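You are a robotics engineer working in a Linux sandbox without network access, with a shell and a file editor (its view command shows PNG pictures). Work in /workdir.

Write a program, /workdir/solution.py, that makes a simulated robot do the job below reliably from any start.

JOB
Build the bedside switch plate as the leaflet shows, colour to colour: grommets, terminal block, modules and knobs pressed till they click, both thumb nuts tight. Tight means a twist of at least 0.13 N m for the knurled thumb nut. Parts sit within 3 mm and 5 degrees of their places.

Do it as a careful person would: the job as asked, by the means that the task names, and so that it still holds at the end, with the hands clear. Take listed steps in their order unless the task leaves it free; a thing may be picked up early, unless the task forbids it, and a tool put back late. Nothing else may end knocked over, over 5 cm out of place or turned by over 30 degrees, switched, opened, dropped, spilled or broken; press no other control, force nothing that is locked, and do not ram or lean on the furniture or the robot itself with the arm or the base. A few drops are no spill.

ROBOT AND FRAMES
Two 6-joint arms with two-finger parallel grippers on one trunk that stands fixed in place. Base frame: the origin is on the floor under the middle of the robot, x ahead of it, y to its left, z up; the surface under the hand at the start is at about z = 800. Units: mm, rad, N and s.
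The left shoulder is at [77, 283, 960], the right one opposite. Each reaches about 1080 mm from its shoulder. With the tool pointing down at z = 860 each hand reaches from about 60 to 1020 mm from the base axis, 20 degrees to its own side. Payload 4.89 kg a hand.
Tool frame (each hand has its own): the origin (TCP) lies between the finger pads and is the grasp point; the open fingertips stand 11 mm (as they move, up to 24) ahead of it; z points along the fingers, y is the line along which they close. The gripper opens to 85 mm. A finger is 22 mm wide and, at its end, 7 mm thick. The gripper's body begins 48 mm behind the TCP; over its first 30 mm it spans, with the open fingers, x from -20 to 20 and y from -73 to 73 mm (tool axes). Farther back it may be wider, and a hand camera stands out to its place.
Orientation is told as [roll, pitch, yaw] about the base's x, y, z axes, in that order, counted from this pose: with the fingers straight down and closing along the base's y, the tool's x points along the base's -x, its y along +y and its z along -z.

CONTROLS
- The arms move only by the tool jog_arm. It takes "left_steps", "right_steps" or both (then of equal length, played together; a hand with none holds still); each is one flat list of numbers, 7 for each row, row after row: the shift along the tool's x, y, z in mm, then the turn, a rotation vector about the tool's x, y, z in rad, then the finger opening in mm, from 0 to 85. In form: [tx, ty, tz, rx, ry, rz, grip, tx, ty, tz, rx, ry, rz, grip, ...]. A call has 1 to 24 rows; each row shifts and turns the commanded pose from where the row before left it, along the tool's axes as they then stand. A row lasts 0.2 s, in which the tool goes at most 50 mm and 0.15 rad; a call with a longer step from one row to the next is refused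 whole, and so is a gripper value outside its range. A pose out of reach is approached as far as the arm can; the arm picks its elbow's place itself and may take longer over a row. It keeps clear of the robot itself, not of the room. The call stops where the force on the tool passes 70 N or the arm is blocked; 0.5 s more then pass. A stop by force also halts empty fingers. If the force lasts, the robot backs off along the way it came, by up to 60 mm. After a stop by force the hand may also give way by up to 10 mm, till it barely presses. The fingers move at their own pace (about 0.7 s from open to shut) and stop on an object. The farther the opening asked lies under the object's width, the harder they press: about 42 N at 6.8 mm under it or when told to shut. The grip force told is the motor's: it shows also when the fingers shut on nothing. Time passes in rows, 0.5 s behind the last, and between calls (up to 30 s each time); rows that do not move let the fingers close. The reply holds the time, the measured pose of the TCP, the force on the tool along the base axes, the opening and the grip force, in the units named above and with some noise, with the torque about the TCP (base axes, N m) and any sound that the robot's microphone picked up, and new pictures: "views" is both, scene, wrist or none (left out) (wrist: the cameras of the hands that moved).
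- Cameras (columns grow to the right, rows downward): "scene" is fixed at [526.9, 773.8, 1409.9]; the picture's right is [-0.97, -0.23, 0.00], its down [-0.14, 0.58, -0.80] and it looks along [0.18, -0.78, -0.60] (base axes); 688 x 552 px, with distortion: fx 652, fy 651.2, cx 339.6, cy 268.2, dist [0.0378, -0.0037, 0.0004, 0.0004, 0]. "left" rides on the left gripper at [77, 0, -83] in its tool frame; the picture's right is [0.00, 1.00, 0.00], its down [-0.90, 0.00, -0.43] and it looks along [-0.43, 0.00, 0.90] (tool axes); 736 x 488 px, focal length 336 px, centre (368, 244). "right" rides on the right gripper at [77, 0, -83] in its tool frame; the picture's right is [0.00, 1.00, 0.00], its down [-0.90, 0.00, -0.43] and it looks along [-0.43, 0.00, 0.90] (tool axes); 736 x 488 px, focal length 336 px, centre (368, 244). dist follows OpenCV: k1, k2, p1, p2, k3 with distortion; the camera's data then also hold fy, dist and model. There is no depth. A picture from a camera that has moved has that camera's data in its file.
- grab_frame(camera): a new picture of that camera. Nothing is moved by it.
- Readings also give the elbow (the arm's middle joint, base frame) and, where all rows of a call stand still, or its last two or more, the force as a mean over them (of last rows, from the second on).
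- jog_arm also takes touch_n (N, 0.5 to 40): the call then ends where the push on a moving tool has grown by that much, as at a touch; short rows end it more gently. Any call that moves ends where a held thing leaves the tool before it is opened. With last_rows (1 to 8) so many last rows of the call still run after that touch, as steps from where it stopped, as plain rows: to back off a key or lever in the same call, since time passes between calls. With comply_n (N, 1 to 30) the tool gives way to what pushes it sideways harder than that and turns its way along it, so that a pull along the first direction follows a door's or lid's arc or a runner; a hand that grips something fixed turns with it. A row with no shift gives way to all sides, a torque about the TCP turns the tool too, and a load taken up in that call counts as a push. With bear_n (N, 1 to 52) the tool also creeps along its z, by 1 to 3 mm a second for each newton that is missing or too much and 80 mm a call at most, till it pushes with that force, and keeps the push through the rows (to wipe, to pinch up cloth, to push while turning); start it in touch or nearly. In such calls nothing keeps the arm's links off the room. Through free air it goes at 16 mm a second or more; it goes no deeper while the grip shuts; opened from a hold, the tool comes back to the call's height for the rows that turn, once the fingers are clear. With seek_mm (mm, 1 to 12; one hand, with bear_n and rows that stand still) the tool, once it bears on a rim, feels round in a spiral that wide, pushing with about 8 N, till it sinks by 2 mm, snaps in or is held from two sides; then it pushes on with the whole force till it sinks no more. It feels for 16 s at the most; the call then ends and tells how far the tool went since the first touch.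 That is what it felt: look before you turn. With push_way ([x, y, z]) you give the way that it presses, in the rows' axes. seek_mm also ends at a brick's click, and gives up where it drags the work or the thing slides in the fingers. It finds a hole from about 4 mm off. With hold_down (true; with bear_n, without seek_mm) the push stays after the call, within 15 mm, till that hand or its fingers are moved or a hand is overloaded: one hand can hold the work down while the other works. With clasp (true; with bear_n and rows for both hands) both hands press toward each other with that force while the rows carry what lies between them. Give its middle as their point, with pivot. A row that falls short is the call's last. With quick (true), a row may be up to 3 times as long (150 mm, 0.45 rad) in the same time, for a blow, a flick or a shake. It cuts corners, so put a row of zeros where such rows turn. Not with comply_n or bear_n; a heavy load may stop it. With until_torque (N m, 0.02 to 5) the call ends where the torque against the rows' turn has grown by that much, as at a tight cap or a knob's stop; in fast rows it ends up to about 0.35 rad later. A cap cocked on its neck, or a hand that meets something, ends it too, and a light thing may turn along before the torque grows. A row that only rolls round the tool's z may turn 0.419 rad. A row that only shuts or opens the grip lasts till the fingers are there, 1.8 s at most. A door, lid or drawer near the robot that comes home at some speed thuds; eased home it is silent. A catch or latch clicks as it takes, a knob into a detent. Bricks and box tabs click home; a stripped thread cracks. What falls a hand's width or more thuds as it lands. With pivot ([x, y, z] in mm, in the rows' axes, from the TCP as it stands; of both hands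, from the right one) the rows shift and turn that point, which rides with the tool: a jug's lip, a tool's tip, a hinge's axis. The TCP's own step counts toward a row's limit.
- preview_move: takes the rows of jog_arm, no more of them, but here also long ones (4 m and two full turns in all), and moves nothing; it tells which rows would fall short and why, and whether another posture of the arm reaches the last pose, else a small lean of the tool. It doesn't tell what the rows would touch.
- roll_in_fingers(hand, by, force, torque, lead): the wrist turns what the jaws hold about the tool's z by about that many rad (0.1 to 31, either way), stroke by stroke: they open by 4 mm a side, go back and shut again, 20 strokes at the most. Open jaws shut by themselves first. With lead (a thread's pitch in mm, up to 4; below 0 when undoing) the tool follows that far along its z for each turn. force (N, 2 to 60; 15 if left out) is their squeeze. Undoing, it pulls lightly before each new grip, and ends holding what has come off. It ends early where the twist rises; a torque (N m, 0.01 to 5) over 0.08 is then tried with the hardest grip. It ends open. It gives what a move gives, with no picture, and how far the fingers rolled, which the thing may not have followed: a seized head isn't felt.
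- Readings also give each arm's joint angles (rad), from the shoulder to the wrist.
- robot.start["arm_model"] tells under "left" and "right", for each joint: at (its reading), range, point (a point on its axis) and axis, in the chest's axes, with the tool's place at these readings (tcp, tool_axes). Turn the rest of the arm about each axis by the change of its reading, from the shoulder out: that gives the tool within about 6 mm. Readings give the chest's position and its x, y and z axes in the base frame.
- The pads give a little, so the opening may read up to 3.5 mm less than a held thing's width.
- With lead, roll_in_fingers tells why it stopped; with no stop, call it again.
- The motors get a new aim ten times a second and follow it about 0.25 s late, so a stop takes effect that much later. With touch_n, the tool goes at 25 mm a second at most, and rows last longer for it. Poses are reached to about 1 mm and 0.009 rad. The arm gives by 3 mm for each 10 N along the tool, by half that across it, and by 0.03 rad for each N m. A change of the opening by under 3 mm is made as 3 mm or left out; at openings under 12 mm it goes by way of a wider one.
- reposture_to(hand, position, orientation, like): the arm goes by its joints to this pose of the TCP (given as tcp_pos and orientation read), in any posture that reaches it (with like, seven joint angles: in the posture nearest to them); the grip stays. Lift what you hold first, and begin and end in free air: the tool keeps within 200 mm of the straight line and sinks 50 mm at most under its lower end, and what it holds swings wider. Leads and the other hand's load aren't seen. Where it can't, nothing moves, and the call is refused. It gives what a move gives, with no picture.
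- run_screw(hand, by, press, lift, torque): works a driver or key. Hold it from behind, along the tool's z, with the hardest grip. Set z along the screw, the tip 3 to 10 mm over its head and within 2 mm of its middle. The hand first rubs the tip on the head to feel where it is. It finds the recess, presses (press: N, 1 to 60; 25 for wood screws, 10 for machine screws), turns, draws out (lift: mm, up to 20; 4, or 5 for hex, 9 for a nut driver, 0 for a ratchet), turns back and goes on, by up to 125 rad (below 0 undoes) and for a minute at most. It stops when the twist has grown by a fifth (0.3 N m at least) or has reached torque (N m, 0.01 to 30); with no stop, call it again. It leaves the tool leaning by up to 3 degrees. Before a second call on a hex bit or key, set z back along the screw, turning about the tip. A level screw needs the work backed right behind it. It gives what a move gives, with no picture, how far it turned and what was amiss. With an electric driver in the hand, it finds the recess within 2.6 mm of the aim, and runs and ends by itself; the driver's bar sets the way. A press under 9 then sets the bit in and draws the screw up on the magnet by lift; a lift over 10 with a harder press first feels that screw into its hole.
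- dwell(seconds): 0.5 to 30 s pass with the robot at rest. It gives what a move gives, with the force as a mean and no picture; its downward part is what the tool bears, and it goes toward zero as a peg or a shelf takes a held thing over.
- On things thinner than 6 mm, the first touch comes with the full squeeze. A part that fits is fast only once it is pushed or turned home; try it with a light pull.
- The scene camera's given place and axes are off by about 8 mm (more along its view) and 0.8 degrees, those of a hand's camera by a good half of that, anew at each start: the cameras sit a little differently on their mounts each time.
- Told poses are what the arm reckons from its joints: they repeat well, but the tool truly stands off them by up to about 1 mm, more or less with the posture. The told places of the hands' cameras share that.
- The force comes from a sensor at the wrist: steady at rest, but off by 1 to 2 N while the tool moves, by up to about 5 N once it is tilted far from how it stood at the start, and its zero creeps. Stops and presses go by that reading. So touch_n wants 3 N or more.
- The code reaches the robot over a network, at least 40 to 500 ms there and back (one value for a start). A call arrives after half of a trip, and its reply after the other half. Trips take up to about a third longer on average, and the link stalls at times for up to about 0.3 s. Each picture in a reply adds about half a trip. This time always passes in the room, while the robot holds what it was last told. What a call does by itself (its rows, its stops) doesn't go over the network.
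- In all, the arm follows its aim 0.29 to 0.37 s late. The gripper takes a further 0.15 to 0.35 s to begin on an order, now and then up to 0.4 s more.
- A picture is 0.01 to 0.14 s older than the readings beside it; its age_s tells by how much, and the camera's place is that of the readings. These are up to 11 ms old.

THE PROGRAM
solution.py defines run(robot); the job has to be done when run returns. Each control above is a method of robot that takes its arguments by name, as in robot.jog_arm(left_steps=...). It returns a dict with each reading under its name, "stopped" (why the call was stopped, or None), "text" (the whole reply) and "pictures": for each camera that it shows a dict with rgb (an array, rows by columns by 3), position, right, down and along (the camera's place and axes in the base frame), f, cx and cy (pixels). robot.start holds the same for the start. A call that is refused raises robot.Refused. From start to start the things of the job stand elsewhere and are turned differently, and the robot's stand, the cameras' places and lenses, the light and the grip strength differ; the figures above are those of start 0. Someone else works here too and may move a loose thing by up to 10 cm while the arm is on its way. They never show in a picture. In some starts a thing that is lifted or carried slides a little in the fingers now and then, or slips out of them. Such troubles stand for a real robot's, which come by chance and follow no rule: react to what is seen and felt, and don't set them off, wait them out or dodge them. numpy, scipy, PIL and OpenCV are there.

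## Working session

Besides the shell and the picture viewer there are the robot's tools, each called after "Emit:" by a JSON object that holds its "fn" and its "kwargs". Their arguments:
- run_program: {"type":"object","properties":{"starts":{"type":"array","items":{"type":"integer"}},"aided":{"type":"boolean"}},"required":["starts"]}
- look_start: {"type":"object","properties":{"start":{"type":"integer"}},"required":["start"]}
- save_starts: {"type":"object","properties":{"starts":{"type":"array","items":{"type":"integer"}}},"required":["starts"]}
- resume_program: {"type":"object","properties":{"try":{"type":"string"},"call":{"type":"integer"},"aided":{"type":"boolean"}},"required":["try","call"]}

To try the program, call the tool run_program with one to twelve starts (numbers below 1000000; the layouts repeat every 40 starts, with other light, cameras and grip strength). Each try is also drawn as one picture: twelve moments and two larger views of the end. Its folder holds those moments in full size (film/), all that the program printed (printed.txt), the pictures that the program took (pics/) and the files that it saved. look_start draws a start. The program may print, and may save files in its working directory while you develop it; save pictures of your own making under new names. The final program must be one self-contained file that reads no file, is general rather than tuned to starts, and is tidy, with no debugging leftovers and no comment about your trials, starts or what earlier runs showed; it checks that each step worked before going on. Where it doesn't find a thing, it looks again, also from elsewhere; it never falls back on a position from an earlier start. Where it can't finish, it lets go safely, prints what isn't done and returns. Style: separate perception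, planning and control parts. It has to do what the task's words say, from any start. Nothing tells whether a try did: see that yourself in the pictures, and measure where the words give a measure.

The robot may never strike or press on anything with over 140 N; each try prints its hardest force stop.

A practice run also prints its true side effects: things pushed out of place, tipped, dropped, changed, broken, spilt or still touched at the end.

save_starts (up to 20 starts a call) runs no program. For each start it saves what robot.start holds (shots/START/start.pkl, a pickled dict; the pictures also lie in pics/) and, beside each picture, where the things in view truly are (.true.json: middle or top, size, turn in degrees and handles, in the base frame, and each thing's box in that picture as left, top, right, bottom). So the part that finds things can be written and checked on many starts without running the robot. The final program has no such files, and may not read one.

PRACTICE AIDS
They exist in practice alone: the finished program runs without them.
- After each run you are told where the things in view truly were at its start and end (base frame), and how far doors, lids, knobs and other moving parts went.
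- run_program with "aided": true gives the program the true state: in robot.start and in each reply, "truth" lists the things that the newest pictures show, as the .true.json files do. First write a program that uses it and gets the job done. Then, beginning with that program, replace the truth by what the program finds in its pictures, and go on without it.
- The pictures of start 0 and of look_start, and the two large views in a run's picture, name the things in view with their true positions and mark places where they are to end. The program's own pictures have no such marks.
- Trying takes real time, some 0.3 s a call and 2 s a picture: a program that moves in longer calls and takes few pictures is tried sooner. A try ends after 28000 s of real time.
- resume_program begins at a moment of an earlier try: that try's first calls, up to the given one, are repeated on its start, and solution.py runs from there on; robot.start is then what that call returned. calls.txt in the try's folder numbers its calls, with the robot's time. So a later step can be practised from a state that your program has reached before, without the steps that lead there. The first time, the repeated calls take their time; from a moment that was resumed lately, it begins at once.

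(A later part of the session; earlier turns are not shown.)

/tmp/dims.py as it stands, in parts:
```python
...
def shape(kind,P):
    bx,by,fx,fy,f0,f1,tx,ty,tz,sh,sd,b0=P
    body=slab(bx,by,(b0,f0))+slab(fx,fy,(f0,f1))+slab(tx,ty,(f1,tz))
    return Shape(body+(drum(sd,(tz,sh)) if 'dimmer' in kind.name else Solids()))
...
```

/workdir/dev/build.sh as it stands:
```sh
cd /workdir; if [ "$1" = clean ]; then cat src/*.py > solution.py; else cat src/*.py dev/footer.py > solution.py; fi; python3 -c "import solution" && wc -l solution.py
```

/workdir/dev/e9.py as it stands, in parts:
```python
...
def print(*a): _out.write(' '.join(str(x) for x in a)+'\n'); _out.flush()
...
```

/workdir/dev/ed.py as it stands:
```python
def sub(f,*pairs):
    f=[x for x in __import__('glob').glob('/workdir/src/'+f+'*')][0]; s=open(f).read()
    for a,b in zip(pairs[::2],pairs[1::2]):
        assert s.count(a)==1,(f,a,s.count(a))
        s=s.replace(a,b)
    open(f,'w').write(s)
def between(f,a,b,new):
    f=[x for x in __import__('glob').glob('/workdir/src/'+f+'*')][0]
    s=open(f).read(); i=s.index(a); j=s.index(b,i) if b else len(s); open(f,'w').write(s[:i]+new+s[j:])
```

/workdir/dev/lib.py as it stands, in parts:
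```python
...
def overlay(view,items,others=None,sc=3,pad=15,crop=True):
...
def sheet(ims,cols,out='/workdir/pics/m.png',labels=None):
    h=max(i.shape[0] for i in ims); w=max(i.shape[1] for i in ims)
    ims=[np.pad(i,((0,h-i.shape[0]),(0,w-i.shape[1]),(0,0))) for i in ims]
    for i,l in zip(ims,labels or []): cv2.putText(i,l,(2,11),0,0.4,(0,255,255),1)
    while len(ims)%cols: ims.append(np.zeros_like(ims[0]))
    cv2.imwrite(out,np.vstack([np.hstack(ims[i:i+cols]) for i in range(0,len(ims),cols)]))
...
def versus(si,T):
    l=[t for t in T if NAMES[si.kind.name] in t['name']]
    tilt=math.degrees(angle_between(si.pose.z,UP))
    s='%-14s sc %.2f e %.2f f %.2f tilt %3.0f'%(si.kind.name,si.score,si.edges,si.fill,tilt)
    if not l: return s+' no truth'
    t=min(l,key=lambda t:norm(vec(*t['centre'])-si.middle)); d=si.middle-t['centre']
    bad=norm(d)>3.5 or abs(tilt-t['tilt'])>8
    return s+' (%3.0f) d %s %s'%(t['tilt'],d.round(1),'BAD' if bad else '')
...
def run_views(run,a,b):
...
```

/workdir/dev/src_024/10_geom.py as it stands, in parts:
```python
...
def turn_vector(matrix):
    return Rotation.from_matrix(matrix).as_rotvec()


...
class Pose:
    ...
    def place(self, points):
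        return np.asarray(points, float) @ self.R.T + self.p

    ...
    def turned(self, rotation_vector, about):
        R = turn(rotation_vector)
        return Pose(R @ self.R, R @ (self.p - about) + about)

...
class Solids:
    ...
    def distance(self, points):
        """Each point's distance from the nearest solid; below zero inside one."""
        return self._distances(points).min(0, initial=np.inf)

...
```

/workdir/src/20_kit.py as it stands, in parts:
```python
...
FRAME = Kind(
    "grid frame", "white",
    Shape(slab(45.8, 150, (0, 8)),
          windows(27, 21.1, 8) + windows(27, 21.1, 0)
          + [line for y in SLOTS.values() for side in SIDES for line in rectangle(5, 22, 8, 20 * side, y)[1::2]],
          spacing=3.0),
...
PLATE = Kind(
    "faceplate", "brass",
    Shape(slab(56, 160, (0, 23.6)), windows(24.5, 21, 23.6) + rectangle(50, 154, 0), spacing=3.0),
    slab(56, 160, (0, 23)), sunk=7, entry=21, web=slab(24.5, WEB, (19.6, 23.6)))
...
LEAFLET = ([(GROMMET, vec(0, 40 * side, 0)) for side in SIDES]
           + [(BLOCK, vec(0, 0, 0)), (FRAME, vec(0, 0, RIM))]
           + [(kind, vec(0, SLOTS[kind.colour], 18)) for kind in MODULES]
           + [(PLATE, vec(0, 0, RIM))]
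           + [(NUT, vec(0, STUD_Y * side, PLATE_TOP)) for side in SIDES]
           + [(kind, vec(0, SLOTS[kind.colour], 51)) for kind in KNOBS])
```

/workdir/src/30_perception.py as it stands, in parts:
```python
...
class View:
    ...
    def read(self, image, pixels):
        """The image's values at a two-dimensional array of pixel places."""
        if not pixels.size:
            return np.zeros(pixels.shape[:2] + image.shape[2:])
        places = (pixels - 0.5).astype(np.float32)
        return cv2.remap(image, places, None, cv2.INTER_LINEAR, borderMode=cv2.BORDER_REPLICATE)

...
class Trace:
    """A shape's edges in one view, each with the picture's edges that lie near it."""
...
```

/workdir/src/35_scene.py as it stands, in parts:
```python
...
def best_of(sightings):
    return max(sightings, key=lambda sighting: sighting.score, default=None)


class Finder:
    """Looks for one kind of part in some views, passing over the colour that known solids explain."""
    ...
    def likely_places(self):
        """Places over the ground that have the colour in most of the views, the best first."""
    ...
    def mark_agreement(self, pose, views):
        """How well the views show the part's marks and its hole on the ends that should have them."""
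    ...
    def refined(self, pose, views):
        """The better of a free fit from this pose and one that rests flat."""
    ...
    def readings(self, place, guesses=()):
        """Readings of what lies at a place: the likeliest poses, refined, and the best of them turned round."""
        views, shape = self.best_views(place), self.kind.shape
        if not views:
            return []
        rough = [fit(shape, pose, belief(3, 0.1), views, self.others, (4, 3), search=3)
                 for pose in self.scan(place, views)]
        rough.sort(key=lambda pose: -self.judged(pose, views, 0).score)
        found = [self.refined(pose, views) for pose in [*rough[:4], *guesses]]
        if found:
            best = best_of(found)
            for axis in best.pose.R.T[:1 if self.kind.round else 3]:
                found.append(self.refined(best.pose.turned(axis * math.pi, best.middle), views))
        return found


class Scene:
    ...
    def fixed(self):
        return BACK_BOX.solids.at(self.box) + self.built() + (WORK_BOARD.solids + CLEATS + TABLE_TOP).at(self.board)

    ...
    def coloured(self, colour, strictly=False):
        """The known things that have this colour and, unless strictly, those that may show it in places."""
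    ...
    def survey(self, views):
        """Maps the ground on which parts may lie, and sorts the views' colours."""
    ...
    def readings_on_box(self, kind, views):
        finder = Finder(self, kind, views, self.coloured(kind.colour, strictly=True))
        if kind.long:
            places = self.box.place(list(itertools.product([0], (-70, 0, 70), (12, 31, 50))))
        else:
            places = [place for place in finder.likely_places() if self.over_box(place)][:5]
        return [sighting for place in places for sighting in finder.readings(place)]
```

```bash
cd /workdir; cat dev/footer.py dev/perch.py; cat dev/inject.py dev/frameonly.py
```

```text
# ---- dev footer
import os, pickle, time as _time, traceback, sys
np.set_printoptions(suppress=True, linewidth=200, precision=1)
cv2.setNumThreads(1)
NAMES={'grommet':'grommet','terminal block':'terminal','grid frame':'grid frame','faceplate':'faceplate','thumb nut':'thumb nut','rocker switch':'rocker','red dimmer':'red dimmer module','blue dimmer':'blue dimmer module','charger':'charger','red knob':'red dimmer knob','blue knob':'blue dimmer knob'}
class D: out=None; depth=0; rob=None; truth={}; job=None; troubles=[]
def say(*a):
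    D.out.write('%6.1f #%-4d'%(D.rob.time,D.rob._n-1)+'  '*D.depth+' '.join(map(str,a))+'\n'); D.out.flush()
def versus(si):
    l=[t for ts in D.truth.values() for t in ts if NAMES[si.kind.name] in t['name']]
    tilt=math.degrees(angle_between(si.pose.z,UP))
    s='%-14s %s sc %.2f e %.2f f %.2f tilt %3.0f'%(si.kind.name,si.middle.round(),si.score,si.edges,si.fill,tilt)
    if not l: return s
    t=min(l,key=lambda t:norm(vec(*t['centre'])-si.middle)); d=si.middle-t['centre']
    bad=norm(d)>3.5 or abs(tilt-t['tilt'])>8
    return s+' (%3.0f) d %s %s'%(t['tilt'],d.round(1),'BAD' if bad else '')
def brief(x):
    if isinstance(x,Sighting): return versus(x) if x.pose.p[2]>500 else 'in box %s e %.2f f %.2f'%(brief(x.pose),x.edges,x.fill)
    if isinstance(x,Kind): return x.name
    if isinstance(x,Carry):
        t=x.sighting.pose@x.grip; s='Carry(%s %s lean %.0f w %.0f/%.0f'%(x.arm,x.kind.name,math.degrees(angle_between(t.z,-UP)),x.width,x.opening)
        if x.goal is not None: s+=' -> %s lean %.0f %s'%(x.goal.p.round(),math.degrees(angle_between((x.goal@x.grip).z,-UP)),'final' if x.final else '')
        return s+' grip %s)'%x.grip.p.round(1)
    if isinstance(x,Pose): return 'P%s r%s'%(x.p.round(1),np.degrees(turn_vector(x.R)).round(1))
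    if isinstance(x,(list,tuple)): return '[%d views]'%len(x) if x and isinstance(x[0],View) else '('+', '.join(map(brief,x))+')'
    if isinstance(x,(float,np.floating)): return '%.2f'%x
    if isinstance(x,(Shape,Solids,Mount,View)) or (isinstance(x,np.ndarray) and x.size>9): return '.'
    return str(x)
class Logged:
    def __init__(s,robot):
        s._r=robot; s.start=robot.start; s.Refused=robot.Refused; s._n=0; os.makedirs('log',exist_ok=True); s._save('start',{},robot.start); s.time=robot.start.get('time',0)
    def _save(s,name,k,r):
        q=dict(r); q['pictures']={c:{**p,'rgb':cv2.imencode('.png',np.asarray(p['rgb'],np.uint8),[cv2.IMWRITE_PNG_COMPRESSION,1])[1]} for c,p in (r.get('pictures') or {}).items()}
        pickle.dump((name,k,q),open('log/%04d.pkl'%s._n,'wb')); s._n+=1
        if r.get('pictures') and r.get('truth'):
            new={}
            for t in r['truth']:
                if 'tilt' in t: new.setdefault(t['name'],[]).append(t)
            for n,ts in new.items():
                if len(ts)==1 and ('grommet' in n or 'nut' in n): ts=ts+[t for t in D.truth.get(n,[]) if norm(vec(*t['centre'])-ts[0]['centre'])>3][:3]
                D.truth[n]=ts
    def __getattr__(s,name):
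        f=getattr(s._r,name)
        def g(**k):
            try: r=f(**k)
            except s.Refused as e: say('REFUSED',name,e); raise
            s._save(name,k,r); s.time=r.get('time',s.time)
            if name!='grab_frame':
                h=k.get('hand') or ('left' if 'left_steps' in k else 'right')
                o={a:(round(b,2) if isinstance(b,float) else b) for a,b in k.items() if 'steps' not in a and a not in('push_way','hand')}
                F=vec(*r[h+'_wrist_force'])
                say('.',h[0].upper(),len(k.get(h+'_steps',[]))//7 or name,o or '',r[h+'_tcp_pos'],'w',r[h+'_gripper_width'],'F %s'%F if norm(F)>2.5 else '',('HEARD %s'%r['heard']) if r.get('heard') else '',('| '+str(r['stopped'])[:150]) if r['stopped'] else '')
            return r
        return g
def traced(owner,name,after=None,enter=True):
    f=owner[name] if isinstance(owner,dict) else getattr(owner,name)
    def g(*a,**k):
        args=a if isinstance(owner,dict) else a[1:]
        if enter: say(name.upper(),*map(brief,args),*('%s=%s'%(x,brief(y)) for x,y in k.items()))
        D.depth+=1; t0=_time.process_time()
        try: r=f(*a,**k)
        except Trouble as e:
            D.depth-=1
            if not getattr(e,'said',0): e.said=1; say('TROUBLE in',name,':',e); D.troubles.append('%d:%s'%(len(D.job.scene.fitted) if D.job.scene else -1,e))
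            raise
        except BaseException: D.depth-=1; raise
        D.depth-=1
        if r is not None or not enter: say(name,'=>',brief(r),'' if enter else '(%.1fs)'%(_time.process_time()-t0))
        if after: after(r,*a,**k)
        return r
    if isinstance(owner,dict): owner[name]=g
    else: setattr(owner,name,g)
def after_update(r,scene,views,doubted=None,on_box=None):
    seen=D.__dict__.get('seen',set())
    for si in scene.loose:
        if id(si) not in seen and ('BAD' in versus(si) or len(views)>4 or (doubted and doubted.kind is si.kind)): say('   ',versus(si))
    D.seen={id(si) for si in scene.loose}; D.keep=list(scene.loose)
    if scene.missing(): say('    missing',[k.name for k in scene.missing()])
def snapshot(r,job,*a):
    kinds=[k for k,_ in LEAFLET]
    sc=job.scene
    pickle.dump(dict(box=(sc.box.R,sc.box.p),board=(sc.board.R,sc.board.p),fitted=len(sc.fitted),loose=[(kinds.index(s.kind),s.pose.R,s.pose.p) for s in sc.loose],
        mounts={n:(a.mount.error.R,a.mount.error.p,a.mount.cast) for n,a in job.arms.items()}),open('log/state%04d.pk'%(D.rob._n-1),'wb'))
def boxtruth(): return [(t['centre'],t['tilt']) for ts in D.truth.values() for t in ts if 'back box' in t['name']]
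def after_line(r,job,carry,*a): say('   grip',brief(carry.grip.inverse()),'box',brief(job.scene.box),boxtruth())
def after_fit(r,job,kind,seat):
    say('STEP',kind.name,r); snapshot(r,job)
def after_cal(r,job): say('   mount',brief(job.arm.mount.error),job.arm.mount.cast.round(3).tolist(),'box',brief(job.scene.box),[t['centre'] for ts in D.truth.values() for t in ts if 'back box' in t['name']])
for _n in 'prepare find_box sweep inspect locate pick_up let_go put_down set_aside slide enter insert see_seated press_from_above tighten secure recover'.split():
    if hasattr(Job,_n): traced(Job,_n)
traced(Job,'fit_part',after_fit); traced(Job,'line_up',after_line); traced(Job,'calibrate_camera',after_cal)
traced(Scene,'update',lambda r,*a,**k:(after_update(r,*a,**k),snapshot(r,D.job)),enter=False); traced(Planner,'plan',enter=False)
for _n in ('spot_box','calibrate','track'): traced(globals(),_n,enter=False)
def run(robot):
    D.out=open('out.txt','w'); D.rob=Logged(robot); D.job=Job(D.rob)
    if os.path.exists('/workdir/dev/hook.py'): globals()['robot']=robot; exec(open('/workdir/dev/hook.py').read(),globals())
    try: D.job.run()
    except Exception: say(traceback.format_exc()); print(traceback.format_exc()[-600:])
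    say('END'); print('t %.0f calls %d'%(D.rob.time,D.rob._n),'; '.join(D.troubles)[:700])
exec(open('/workdir/dev/lib.py').read())
CASES=[('024_start43',188,192,FRAME),('023_start62',157,159,FRAME),('024_start47',577,582,PLATE),('024_start52',608,610,PLATE),('024_start52',612,617,PLATE),
('024_start45',665,670,PLATE),('024_start45',672,674,PLATE)]+[('028_start%d'%s,n-6,n-1,FRAME) for s,n in ((42,84),(43,84),(62,86),(45,83),(47,86),(52,94))]
st=pickle.load(open('/workdir/shots/0/start.pkl','rb'))
K={h:Kinematics(st['arm_model'][h],vec(*st['chest position'])) for h in ('left','right')}
ims=[];labs=[]
sel=[int(a) for a in sys.argv[1:]] or range(len(CASES))
for i in sel:
    run,a,b,kind=CASES[i]
    sc,V=run_views(run,a,b)
    k=[k for k,_ in LEAFLET].index(kind); seat=LEAFLET[k][1]
    if run<'028': sc.fitted=LEAFLET[:k]
    sc.loose=[s for s in sc.loose if s.kind is not kind]
    T=[t for v in V for t in v.truth or [] if 'tilt' in t]
    t0=time.time(); sc.update(V,on_box=kind); s=sc.nearest(kind,sc.box.p)
    print(i,run,a,len(V),'%.1fs'%(time.time()-t0),versus(s,T) if s else None,end=' ',flush=True)
    if s:
        t0=time.time(); c=Planner(sc,K).plan(s,seat,'left')
        print('| plan %.1fs'%(time.time()-t0),c and (c.arm,c.final,round(math.degrees(angle_between((s.pose@c.grip).z,-UP))),c.width,c.opening,c.grip.p.round(1)))
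        ims.append(overlay(V[0],[(kind.shape,s.pose)],sc=300)); labs.append('%d'%i)
    else: print()
if ims: sheet(ims,5,labels=labs)
# fault injection: lets the held part fall at a random moment of a carry
import random as _rnd
_R=_rnd.Random(int(abs(robot.start['pictures']['left']['rgb'][::50,::50].astype(int).sum())))
class _I: left=None; count={}
_take=Arm.take
def take(self,width):
    r=_take(self,width); _I.left=None; _I.plan=r
    return r
Arm.take=take
_ins,_put=Job.insert,Job.put_down
def insert(self,carry):
    k=len(self.scene.fitted); _I.left=None
    if _I.count.get(k,0)<DROPS and _R.random()<P_FINAL:
        far=norm((self.arm.tool.p-carry.goal.p)[:2]); _I.left=('near',_R.choice([0,10,20,30,45,60,80,110]),_R.random()<0.12,carry.goal.p); _I.count[k]=_I.count.get(k,0)+1
    try: return _ins(self,carry)
    finally: _I.left=None
def put_down(self,carry):
    k=len(self.scene.fitted); _I.left=None
    if _I.count.get(k,0)<DROPS and _R.random()<P_STAGE:
        _I.left=('rows',_R.randint(2,12)); _I.count[k]=_I.count.get(k,0)+1
    try: return _put(self,carry)
    finally: _I.left=None
Job.insert,Job.put_down=insert,put_down
_play=Arm.play
def play(self,rows,**o):
    if self.held_width and _I.left:
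        hit=None; pose=self.aim
        for i,row in enumerate(rows):
            pose=pose@row
            if _I.left[0]=='rows':
                _I.left=('rows',_I.left[1]-1)
                if _I.left[1]<=0: hit=i; break
            else:
                _,d,low,goal=_I.left
                part=(pose@D.job.carry.grip.inverse()).p
                if (part[2]-goal[2]<D.job.carry.kind.entry+12 and norm((part-goal)[:2])<8) if low else norm((part-goal)[:2])<d+4: hit=i; break
        if hit is not None:
            _I.left=None; was=self.opening; w=self.held_width; rows=rows[:hit+1]
            steps=[float(v) for i,row in enumerate(rows) for v in (*row.p,*turn_vector(row.R),min(85,w+8) if i>=hit-1 else was)]
            self.note(self.robot.jog_arm(**{self.name+'_steps':steps}))
            self.aim=self.tool; self.held_width=None; self.opening=w+8; _play(self,[Pose()]); self.opening=was
            say('INJECTED DROP'); raise Trouble('injected')
    return _play(self,rows,**o)
Arm.play=play

def _run(self):
    self.prepare(); print('frame',self.fit_part(*LEAFLET[3])); self.park()
Job.run=_run
```

```bash
cd /workdir; export OMP_NUM_THREADS=1; rm -f dev/hook.py; bash dev/build.sh; cat dev/lib.py; python3 dev/perch.py 2 3 4 6 7
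```

```text
2068 solution.py
import glob,pickle,json,time,sys,os
for _f in sorted(glob.glob('/workdir/src/*.py')): exec(compile(open(_f).read(),_f,'exec'))
np.set_printoptions(suppress=True,linewidth=200,precision=2)
cv2.setNumThreads(1)
def load(run):
    run=glob.glob(f'/workdir/runs/{run}*')[0]
    return [pickle.load(open(f,'rb')) for f in sorted(glob.glob(run+'/log/*.pkl'))]
def decoded(p): return p if p['rgb'].ndim==3 else {**p,'rgb':cv2.imdecode(p['rgb'],1)}
def tool_of(r,h): return Pose(Rotation.from_euler('xyz',r[h+'_orientation']).as_matrix()@TOOL_DOWN,r[h+'_tcp_pos'])
def views_of(L,h,mount):
    out=[];last=None
    for i,(n,k,r) in enumerate(L):
        if h+'_tcp_pos' in r: last=r
        p=(r.get('pictures') or {}).get(h)
        if p is not None:
            v=View(decoded(p),mount,last[h+'_gripper_width']); v.i=i; v.truth=r.get('truth'); out.append(v)
    return out
def overlay(view,items,others=None,sc=3,pad=15,crop=True):
    pts=[]
    for shape,pose in items:
        t=Trace(view,shape,pose,others or Solids())
        if len(t.points): pts.append((t.pixels,t.support()))
    if not pts: return np.zeros((10,10,3),np.uint8)
    P=np.vstack([p for p,_ in pts]); S=np.hstack([s for _,s in pts])
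    a=np.maximum(P.min(0)-pad,0).astype(int); b=np.minimum(P.max(0)+pad,view.size).astype(int)
    if not crop: a=np.array([0,0]); b=view.size.astype(int)
    if sc>20: sc=sc/max(b-a)
    im=cv2.resize(view.rgb[a[1]:b[1],a[0]:b[0],::-1].copy(),None,fx=sc,fy=sc,interpolation=cv2.INTER_CUBIC)
    for p,s in zip(P,S): cv2.circle(im,tuple(np.round(((p-a)*sc-0.5)*16).astype(int)),14,(0,255,0) if s>.5 else (255,0,255),-1,cv2.LINE_AA,4)
    return im
def sheet(ims,cols,out='/workdir/pics/m.png',labels=None):
    h=max(i.shape[0] for i in ims); w=max(i.shape[1] for i in ims)
    ims=[np.pad(i,((0,h-i.shape[0]),(0,w-i.shape[1]),(0,0))) for i in ims]
    for i,l in zip(ims,labels or []): cv2.putText(i,l,(2,11),0,0.4,(0,255,255),1)
    while len(ims)%cols: ims.append(np.zeros_like(ims[0]))
    cv2.imwrite(out,np.vstack([np.hstack(ims[i:i+cols]) for i in range(0,len(ims),cols)]))
def truths(L):
    T={}
    for n,k,r in L:
        for t in r.get('truth') or []: T[(t['name'],tuple(np.round(np.array(t.get('centre',[0,0,0]))/8)))]=t
    return list(T.values())
def calib(V,m,g):
    res=[]
    for dz in (-9,0,9):
        p=g; m.error=Pose(None,(0,0,dz))
        for se in (22,6): p=fit(BACK_BOX,g,belief((10,10,1),(.003,.003,.02)),V,Solids(),reaches=(4,4,3,2),search=se,mount=m,start=p)
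        res.append((support(BACK_BOX,p,V,Solids()),p,m.error))
    sc,p,m.error=max(res,key=lambda r:r[0])
    P=p.place([(x,y,BOARD) for x in range(-115,135,8) for y in range(-345,345,8)]); m.cast=np.zeros(2)
    m.cast=np.median(np.vstack([v.read(v.shades(),v.project(P[v.shows(P,BACK_BOX.solids.grown(12).at(p))])[None])[0] for v in V]),0)[1:]
    return p
def cmap(v):
    C={'red':(0,0,255),'blue':(255,0,0),'green':(0,255,0),'brass':(0,200,255),'black':(255,0,255),'white':(255,255,255)}
    return np.clip(v.rgb[...,::-1]*.25+sum(v.colours[k][...,None]/255.*np.array(c) for k,c in C.items()),0,255).astype(np.uint8)
NAMES={'grommet':'grommet','terminal block':'terminal','grid frame':'grid frame','faceplate':'faceplate','thumb nut':'thumb nut','rocker switch':'rocker','red dimmer':'red dimmer module','blue dimmer':'blue dimmer module','charger':'charger','red knob':'red dimmer knob','blue knob':'blue dimmer knob'}
def versus(si,T):
    l=[t for t in T if NAMES[si.kind.name] in t['name']]
    tilt=math.degrees(angle_between(si.pose.z,UP))
    s='%-14s sc %.2f e %.2f f %.2f tilt %3.0f'%(si.kind.name,si.score,si.edges,si.fill,tilt)
    if not l: return s+' no truth'
    t=min(l,key=lambda t:norm(vec(*t['centre'])-si.middle)); d=si.middle-t['centre']
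    bad=norm(d)>3.5 or abs(tilt-t['tilt'])>8
    return s+' (%3.0f) d %s %s'%(t['tilt'],d.round(1),'BAD' if bad else '')
KINDS=[k for k,_ in LEAFLET]
def scene_of(st):
    sc=Scene(Pose(*st['box'])); sc.board=Pose(*st['board']); sc.fitted=LEAFLET[:st['fitted']]
    sc.loose=[Sighting(KINDS[i],Pose(R,p),1,1,1) for i,R,p in st['loose']]
    M={}
    for h,(R,p,cast,*_) in st['mounts'].items(): M[h]=Mount(); M[h].error=Pose(R,p); M[h].cast=cast
    return sc,M
def case(f):
    c=pickle.load(open(f,'rb')); sc,M=scene_of(c['state']); kind=[k for k in KINDS if k.name==c['kind']][0]
    V=[View(decoded(p),M[h],w) for h,p,w in c['pics']]; t=c['truth']
    s=sc.nearest(kind,vec(*t['centre']))
    if s and norm(s.middle-t['centre'])<25: sc.loose.remove(s)
    return sc,kind,V,t
def crop(v,p,half=22,size=150,gamma=1.0):
    c=v.project(vec(*p)); r=half*v.focal/norm(vec(*p)-v.camera.p); k=size/(2*r)
    im=cv2.warpAffine(v.rgb[...,::-1].copy(),np.array([[k,0,size/2-k*(c[0]-.5)-.5],[0,k,size/2-k*(c[1]-.5)-.5]]),(size,size),flags=cv2.INTER_CUBIC)
    return (255*(im/255.)**gamma).astype(np.uint8)
def run_views(run,a,b):
    d=sorted(glob.glob(f'/workdir/runs/{run}*'))[0]
    st=[f for f in sorted(glob.glob(d+'/log/state*.pk')) if int(f[-7:-3])<=b][-1]
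    sc,M=scene_of(pickle.load(open(st,'rb'))); V=[]; w={}
    for i in range(max(a-6,0),b+1):
        name,k,r=pickle.load(open(d+'/log/%04d.pkl'%i,'rb'))
        for h in ('left','right'):
            if h+'_gripper_width' in r: w[h]=r[h+'_gripper_width']
        if i>=a and name=='grab_frame':
            h=k['camera']; v=View(decoded(r['pictures'][h]),M[h],w[h]); v.i=i; v.truth=r.get('truth'); V.append(v)
    return sc,V
2 024_start47 577 3 10.4s faceplate      sc 1.13 e 0.71 f 0.85 tilt  50 ( 50) d [ 0.2 -2.4 -0.1]  | plan 7.9s None
3 024_start52 608 2 6.7s faceplate      sc 1.12 e 0.71 f 0.84 tilt  48 ( 48) d [-0.1  0.3  0.4]  | plan 6.8s None
4 024_start52 612 3 9.7s faceplate      sc 0.78 e 0.42 f 0.80 tilt 133 ( 48) d [ 1.  -2.6 -0.8] BAD | plan 7.4s None
6 024_start45 672 2 6.0s faceplate      sc 1.12 e 0.89 f 0.83 tilt  53 ( 20) d [-46.  -36.9 -22.7] BAD | plan 0.2s ('left', True, 52, np.float64(56.0), np.float64(72.0), array([ 0. , 29.7, 27.1]))
7 028_start42 78 3 16.0s grid frame     sc 1.02 e 0.75 f 0.69 tilt 159 ( 21) d [-0.6 -0.8  0.3] BAD | plan 1.0s None
```

```bash
cd /workdir; export OMP_NUM_THREADS=1; cat > dev/t30.py <<'EOF'
exec(open('/workdir/dev/lib.py').read())
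run,a,b,kind='028_start42',78,83,FRAME
sc,V=run_views(run,a,b)
sc.loose=[s for s in sc.loose if s.kind is not kind]
T=[t for v in V for t in v.truth or [] if 'tilt' in t]
sc.survey(V)
R=sc.readings_on_box(kind,V)
R.sort(key=lambda s:-s.score)
f=Finder(sc,kind,V,sc.coloured(kind.colour,True))
for s in R[:10]: print(versus(s,T),'marks %.2f'%f.mark_agreement(s.pose,V), np.degrees(turn_vector(s.pose.R)))
ims=[overlay(v,[(kind.shape,R[0].pose)],sc=500) for v in V]
sheet(ims,3)
EOF
python3 dev/t30.py
```

```text
grid frame     sc 0.37 e 0.25 f 0.64 tilt  90 ( 21) d [  19.9 -147.8   14.5] BAD marks -1.00 [-127.1    -0.5  -126.93]
grid frame     sc 0.36 e 0.27 f 0.64 tilt  94 ( 21) d [  19.2 -147.4   13.7] BAD marks -1.00 [-0.22 93.69  1.31]
grid frame     sc 0.31 e 0.25 f 0.49 tilt 180 ( 21) d [  34.7 -128.1   -6.9] BAD marks 0.00 [-179.91   -1.3    -0.01]
grid frame     sc 0.31 e 0.25 f 0.49 tilt 180 ( 21) d [  34.7 -128.1   -6.9] BAD marks 0.00 [ -1.3  179.99   0.13]
grid frame     sc 0.30 e 0.26 f 0.66 tilt  86 ( 21) d [  19.2 -147.3   13.7] BAD marks -1.00 [ 123.1     2.01 -131.07]
grid frame     sc 0.30 e 0.26 f 0.66 tilt  86 ( 21) d [  19.2 -147.3   13.7] BAD marks -1.00 [  1.41 -86.4    0.19]
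grid frame     sc 0.27 e 0.21 f 0.48 tilt 120 ( 21) d [  28.  -161.7   37.3] BAD marks 0.00 [-12.99 122.62 -31.78]
grid frame     sc 0.27 e 0.21 f 0.48 tilt 120 ( 21) d [  28.  -161.7   37.3] BAD marks 0.00 [136.5   14.46  70.15]
grid frame     sc 0.26 e 0.24 f 0.49 tilt   0 ( 21) d [  34.7 -128.2   -7. ] BAD marks -1.00 [ 0.08 -0.01  0.8 ]
grid frame     sc 0.26 e 0.22 f 0.49 tilt 166 ( 21) d [  21.  -145.2    6.6] BAD marks 0.00 [-168.94   -3.07   14.43]
```

View /workdir/pics/m.png

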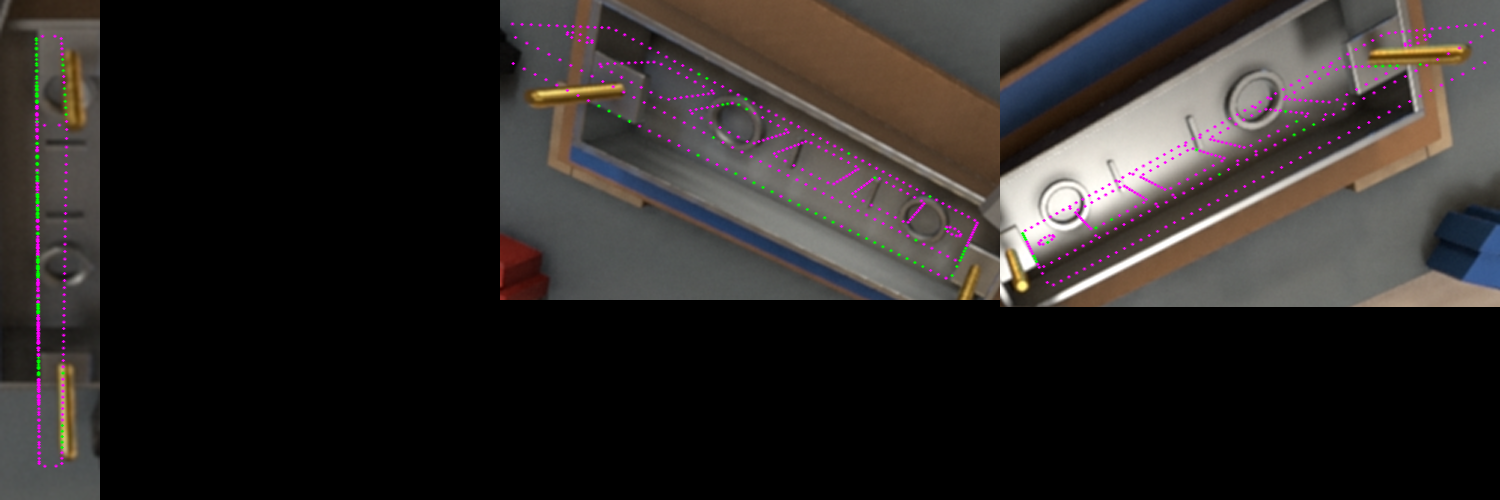

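```bash
cd /workdir; export OMP_NUM_THREADS=1; cat > dev/t30.py <<'EOF'
exec(open('/workdir/dev/lib.py').read())
run,a,b,kind='028_start42',78,83,FRAME
sc,V=run_views(run,a,b)
sc.loose=[s for s in sc.loose if s.kind is not kind]
T=[t for v in V for t in v.truth or [] if 'tilt' in t]
sc.survey(V)
f=Finder(sc,kind,V,sc.coloured(kind.colour))
R=[s for p in f.likely_places()[:5] for s in f.readings(p)]
R.sort(key=lambda s:-s.score)
for s in R[:10]: print(versus(s,T),'marks %.2f'%f.mark_agreement(s.pose,V), np.degrees(turn_vector(s.pose.R)))
ims=[overlay(v,[(kind.shape,R[0].pose)],sc=500) for v in V]
sheet(ims,3)
EOF
python3 dev/t30.py
```

```text
grid frame     sc 1.02 e 0.75 f 0.69 tilt 159 ( 21) d [-0.6 -0.8  0.3] BAD marks 0.00 [158.49 -23.79  10.81]
grid frame     sc 1.02 e 0.75 f 0.69 tilt 159 ( 21) d [-0.6 -0.8  0.3] BAD marks 0.00 [ 25.23 168.04 -29.07]
grid frame     sc 0.96 e 0.75 f 0.72 tilt  21 ( 21) d [-0.6 -0.8  0.3]  marks -1.00 [-10.94  27.75 160.46]
grid frame     sc 0.65 e 0.34 f 0.67 tilt  11 ( 21) d [-0.4 -1.5 -4.1] BAD marks 0.40 [ -9.38  -6.59 -17.02]
grid frame     sc 0.65 e 0.34 f 0.67 tilt  11 ( 21) d [-0.4 -1.5 -4.1] BAD marks 0.40 [ -9.38  -6.59 -17.02]
grid frame     sc 0.59 e 0.38 f 0.66 tilt 166 ( 21) d [-0.6 -1.5 -2.8] BAD marks 0.00 [ 26.29 171.5  -20.16]
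grid frame     sc 0.59 e 0.38 f 0.66 tilt 166 ( 21) d [-0.6 -1.5 -2.8] BAD marks 0.00 [164.65 -25.24   7.81]
grid frame     sc 0.56 e 0.37 f 0.71 tilt  45 ( 21) d [150.4 197.5 -14.8] BAD marks 0.00 [ -68.35   -0.83 -166.29]
grid frame     sc 0.52 e 0.36 f 0.63 tilt  45 ( 21) d [152.2 194.9 -14.3] BAD marks -0.50 [ 0.26 45.32 -2.6 ]
grid frame     sc 0.50 e 0.36 f 0.68 tilt 135 ( 21) d [152.1 194.5 -14.1] BAD marks 0.00 [-165.74    4.28   69.47]
```

View /workdir/pics/m.png

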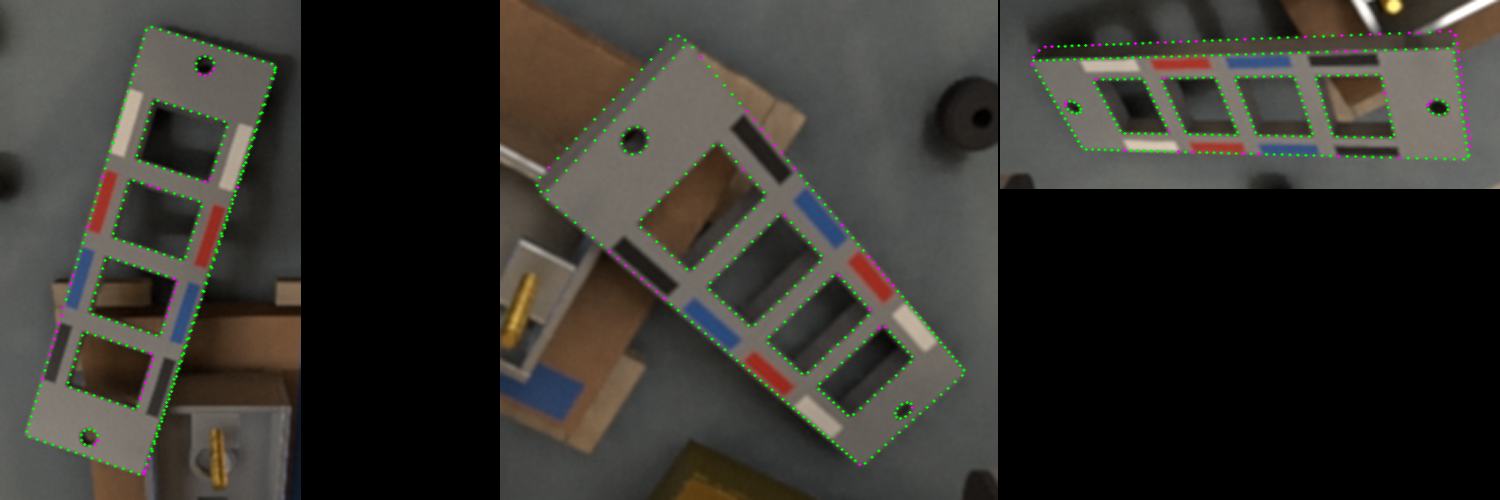

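```bash
cd /workdir; export OMP_NUM_THREADS=1; python3 - <<'EOF'
exec(open('/workdir/dev/ed.py').read())
sub('35','''        if found:
            best = best_of(found)
            for axis in best.pose.R.T[:1 if self.kind.round else 3]:
                found.append(self.refined(best.pose.turned(axis * math.pi, best.middle), views))
        return found
''','''        score = 0.4
        while found and best_of(found).score > score + 0.05:
            best = best_of(found)
            score = best.score
            for axis in best.pose.R.T[:1 if self.kind.round else 3]:
                found.append(self.refined(best.pose.turned(axis * math.pi, best.middle), views))
        return found
''')
EOF
cat > dev/t30.py <<'EOF'
exec(open('/workdir/dev/lib.py').read())
ims=[]
for run,a,b,kind in [('024_start45',672,674,PLATE),('024_start52',612,617,PLATE),('024_start47',577,582,PLATE)]:
    sc,V=run_views(run,a,b)
    k=[k for k,_ in LEAFLET].index(kind); sc.fitted=LEAFLET[:k]
    sc.loose=[s for s in sc.loose if s.kind is not kind]
    T=[t for v in V for t in v.truth or [] if 'tilt' in t]
    sc.survey(V)
    f=Finder(sc,kind,V,sc.coloured(kind.colour))
    R=[s for p in f.likely_places()[:5] for s in f.readings(p)]+sc.readings_on_box(kind,V)
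    R.sort(key=lambda s:-s.score)
    print(run)
    for s in R[:7]: print(versus(s,T),[len(Trace(v,kind.shape,s.pose,f.others).points) for v in V],'buried %.2f'%(sc.fixed().distance(s.pose.place(kind.shape.points))<-2.5).mean())
    ims+=[overlay(v,[(kind.shape,R[0].pose)],sc=400) for v in (V+V)[:3]]
sheet(ims,3)
EOF
python3 dev/t30.py
```

```text
024_start45
faceplate      sc 1.12 e 0.89 f 0.83 tilt  53 ( 20) d [-46.  -36.9 -22.7] BAD [249, 290] buried 0.10
faceplate      sc 1.11 e 0.87 f 0.83 tilt 127 ( 20) d [-46.  -36.9 -22.7] BAD [228, 266] buried 0.05
faceplate      sc 1.11 e 0.87 f 0.83 tilt 127 ( 20) d [-46.  -36.9 -22.7] BAD [228, 266] buried 0.05
faceplate      sc 1.10 e 0.73 f 0.91 tilt  54 ( 20) d [ -90.5 -117.2  -67.3] BAD [80, 146] buried 0.27
faceplate      sc 1.09 e 0.73 f 0.91 tilt 126 ( 20) d [ -91.4 -118.3  -68.4] BAD [79, 103] buried 0.26
faceplate      sc 1.09 e 0.73 f 0.91 tilt  54 ( 20) d [ -91.4 -118.3  -68.4] BAD [79, 131] buried 0.28
faceplate      sc 1.09 e 0.73 f 0.91 tilt 126 ( 20) d [ -91.4 -118.3  -68.4] BAD [79, 103] buried 0.26
024_start52
faceplate      sc 1.10 e 0.70 f 0.81 tilt  48 ( 48) d [-0.2  0.4  0.8]  [374, 355, 305] buried 0.00
faceplate      sc 1.10 e 0.70 f 0.81 tilt  48 ( 48) d [-0.2  0.4  0.8]  [374, 355, 305] buried 0.00
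faceplate      sc 1.10 e 0.70 f 0.81 tilt  48 ( 48) d [-0.2  0.4  0.8]  [374, 355, 305] buried 0.00
faceplate      sc 0.97 e 0.57 f 0.81 tilt 133 ( 48) d [-0.1  0.4  0.7] BAD [368, 337, 284] buried 0.02
faceplate      sc 0.97 e 0.57 f 0.81 tilt 133 ( 48) d [-0.1  0.4  0.7] BAD [368, 337, 284] buried 0.02
faceplate      sc 0.97 e 0.57 f 0.82 tilt 133 ( 48) d [-0.1  0.4  0.6] BAD [368, 337, 284] buried 0.02
faceplate      sc 0.78 e 0.42 f 0.80 tilt 133 ( 48) d [ 1.  -2.6 -0.8] BAD [343, 340, 289] buried 0.01
024_start47
faceplate      sc 1.13 e 0.71 f 0.85 tilt  50 ( 50) d [ 0.2 -2.4 -0.1]  [374, 374, 342] buried 0.00
faceplate      sc 1.13 e 0.71 f 0.85 tilt  50 ( 50) d [ 0.2 -2.4 -0.1]  [374, 374, 342] buried 0.00
faceplate      sc 1.13 e 0.71 f 0.85 tilt  50 ( 50) d [ 0.2 -2.4 -0.1]  [374, 374, 342] buried 0.00
faceplate      sc 1.13 e 0.71 f 0.85 tilt  50 ( 50) d [ 0.2 -2.4 -0.1]  [374, 374, 342] buried 0.00
faceplate      sc 1.13 e 0.72 f 0.83 tilt  50 ( 50) d [ 0.2 -2.3 -0. ]  [374, 374, 342] buried 0.00
faceplate      sc 1.13 e 0.72 f 0.83 tilt  50 ( 50) d [ 0.2 -2.3 -0. ]  [374, 374, 342] buried 0.00
faceplate      sc 0.95 e 0.54 f 0.82 tilt 131 ( 50) d [ 0.4 -2.3 -0.1] BAD [368, 368, 336] buried 0.01
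```

View /workdir/pics/m.png

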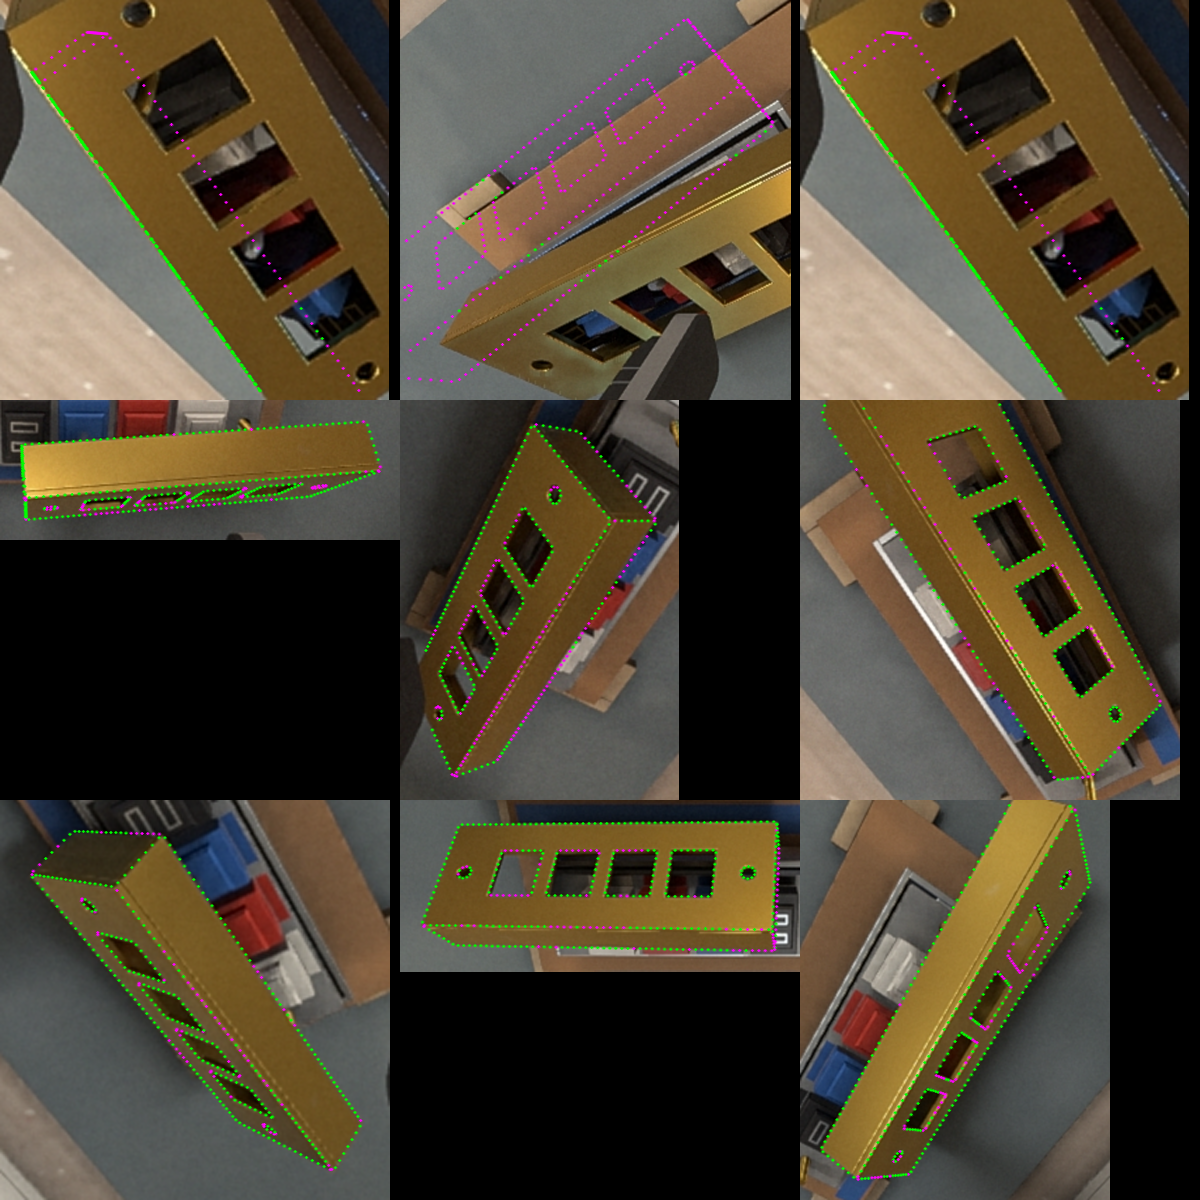

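```bash
cd /workdir; export OMP_NUM_THREADS=1; cat dev/bench.sh dev/bench.py; ls cases | wc -l; cat dev/seats.py
```

```text
cd /workdir; python3 dev/bench.py "$1" 0 2 $2 > /tmp/a.txt 2>&1 & python3 dev/bench.py "$1" 1 2 $2 > /tmp/b.txt 2>&1; wait; cat /tmp/a.txt /tmp/b.txt | sort | sed -E 's/ +/ /g'
exec(open('/workdir/dev/lib.py').read())
if os.path.exists('/tmp/patch.py'): exec(open('/tmp/patch.py').read())
pat,k,n=sys.argv[1],int(sys.argv[2]),int(sys.argv[3]); ok=0; tot=0; t0=time.time(); errs=[]; verbose=len(sys.argv)>4
for f in sorted(glob.glob('/workdir/cases/*%s*.pk'%pat))[k::n]:
    sc,kind,V,t=case(f); sc.survey(V)
    R=Finder(sc,kind,V,sc.coloured(kind.colour)).readings(vec(*t['centre'])+(2,-1,1)); s=best_of(R); tot+=1
    if not s: print(f[15:],'NONE'); continue
    good=lambda s: norm(s.middle-t['centre'])<3 and abs(math.degrees(angle_between(s.pose.z,UP))-t['tilt'])<8
    rival=max([r.score for r in R if good(r)!=good(s) and (not good(s) or abs(math.degrees(angle_between(r.pose.z,UP))-t['tilt'])>20)],default=0)
    if good(s) and s.sure: ok+=1; errs.append(s.middle-t['centre'])
    if not good(s) or not s.sure or s.score-rival<0.05 or verbose: print(f[15:-3],len(V),versus(s,[t]),'rival %.2f'%rival,'' if s.sure else 'UNSURE')
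print('zz ok %d of %d, %.1f s each'%(ok,tot,(time.time()-t0)/max(tot,1)),np.mean(errs,0),np.std(errs,0))
211
exec(open('/workdir/dev/lib.py').read())
import re
_r=Finder.readings
def rd(self,place,guesses=()):
    r=_r(self,place,guesses); rd.last=r; return r
Finder.readings=rd
for f in sorted(sum((glob.glob('/workdir/runs/%s*/out.txt'%r) for r in sys.argv[1:]),[])):
    run=f.split('/')[3]; step=0; L=open(f).read().split('\n')
    for i,l in enumerate(L):
        if ' STEP ' in l: step+=1
        if 'SEE_SEATED' in l:
            a=int(l.split('#')[1].split()[0])
            nxt=[x for x in L[i+1:i+30] if 'see_seated =>' in x or 'secure =>' in x or 'TROUBLE' in x]
            if not nxt or 'TROUBLE' in nxt[0]: continue
            b=int(nxt[0].split('#')[1].split()[0]); was='see_seated =>' in nxt[0]
            sc,V=run_views(run+'' if False else run[:4]+run[4:]+'/../'+run if False else run,a+1,b) if os.path.isdir('/workdir/runs/'+run) else None
            sc.fitted=LEAFLET[:step]; kind,seat=LEAFLET[step]; rd.last=[]
            sc.loose=[s for s in sc.loose if not (s.kind is kind and (kind not in (GROMMET,NUT) or norm((s.middle-sc.box.place(seat))[:2])<20))]
            if not V: continue
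            s=sc.seated(kind,seat,V)
            o=max(rd.last,key=lambda s:s.edges,default=None)
            print(run,a,kind.name,'was',was,'now',None if s is None else 'e %.2f sc %.2f z %.1f'%(s.edges,s.score,s.pose.p[2]-seat[2]),'' if o is None else '| free e %.2f sc %.2f d %s tilt %.0f'%(o.edges,o.score,(sc.box.local(o.pose.p)-seat).round(1),math.degrees(angle_between(o.pose.z,UP))),'CHANGED' if was!=(s is not None) else '',flush=True)
```

```bash
cd /workdir; export OMP_NUM_THREADS=1; rm -f /tmp/patch.py; time bash dev/bench.sh "" > /tmp/bench0.txt; cat /tmp/bench0.txt
```

```text
020_s1_0238_rockerswitch 2 rocker switch sc 0.46 e 0.34 f 0.48 tilt 177 ( 0) d [ 3.4 -1.7 3.5] BAD rival 0.00 UNSURE
020_s1_0597_redknob 4 red knob sc 0.88 e 0.43 f 0.82 tilt 90 ( 90) d [ 1.3 -0.2 -0.1] rival 0.83 
020_s6_0386_charger 2 charger sc 0.47 e 0.20 f 0.73 tilt 90 ( 90) d [13.5 -0. -1.4] BAD rival 0.00 UNSURE
020_s8_0384_charger 2 charger sc 0.44 e 0.20 f 0.66 tilt 4 ( 90) d [ 6.9 0.7 -4.1] BAD rival 0.00 UNSURE
zz ok 103 of 105, 0.9 s each [-0.08 -0.03 0.07] [0.71 0.79 0.81]
zz ok 105 of 106, 0.9 s each [-0.07 -0.11 0.03] [0.71 0.7 0.79]
real	1m40.865s
user	3m17.670s
sys	0m0.681s
```

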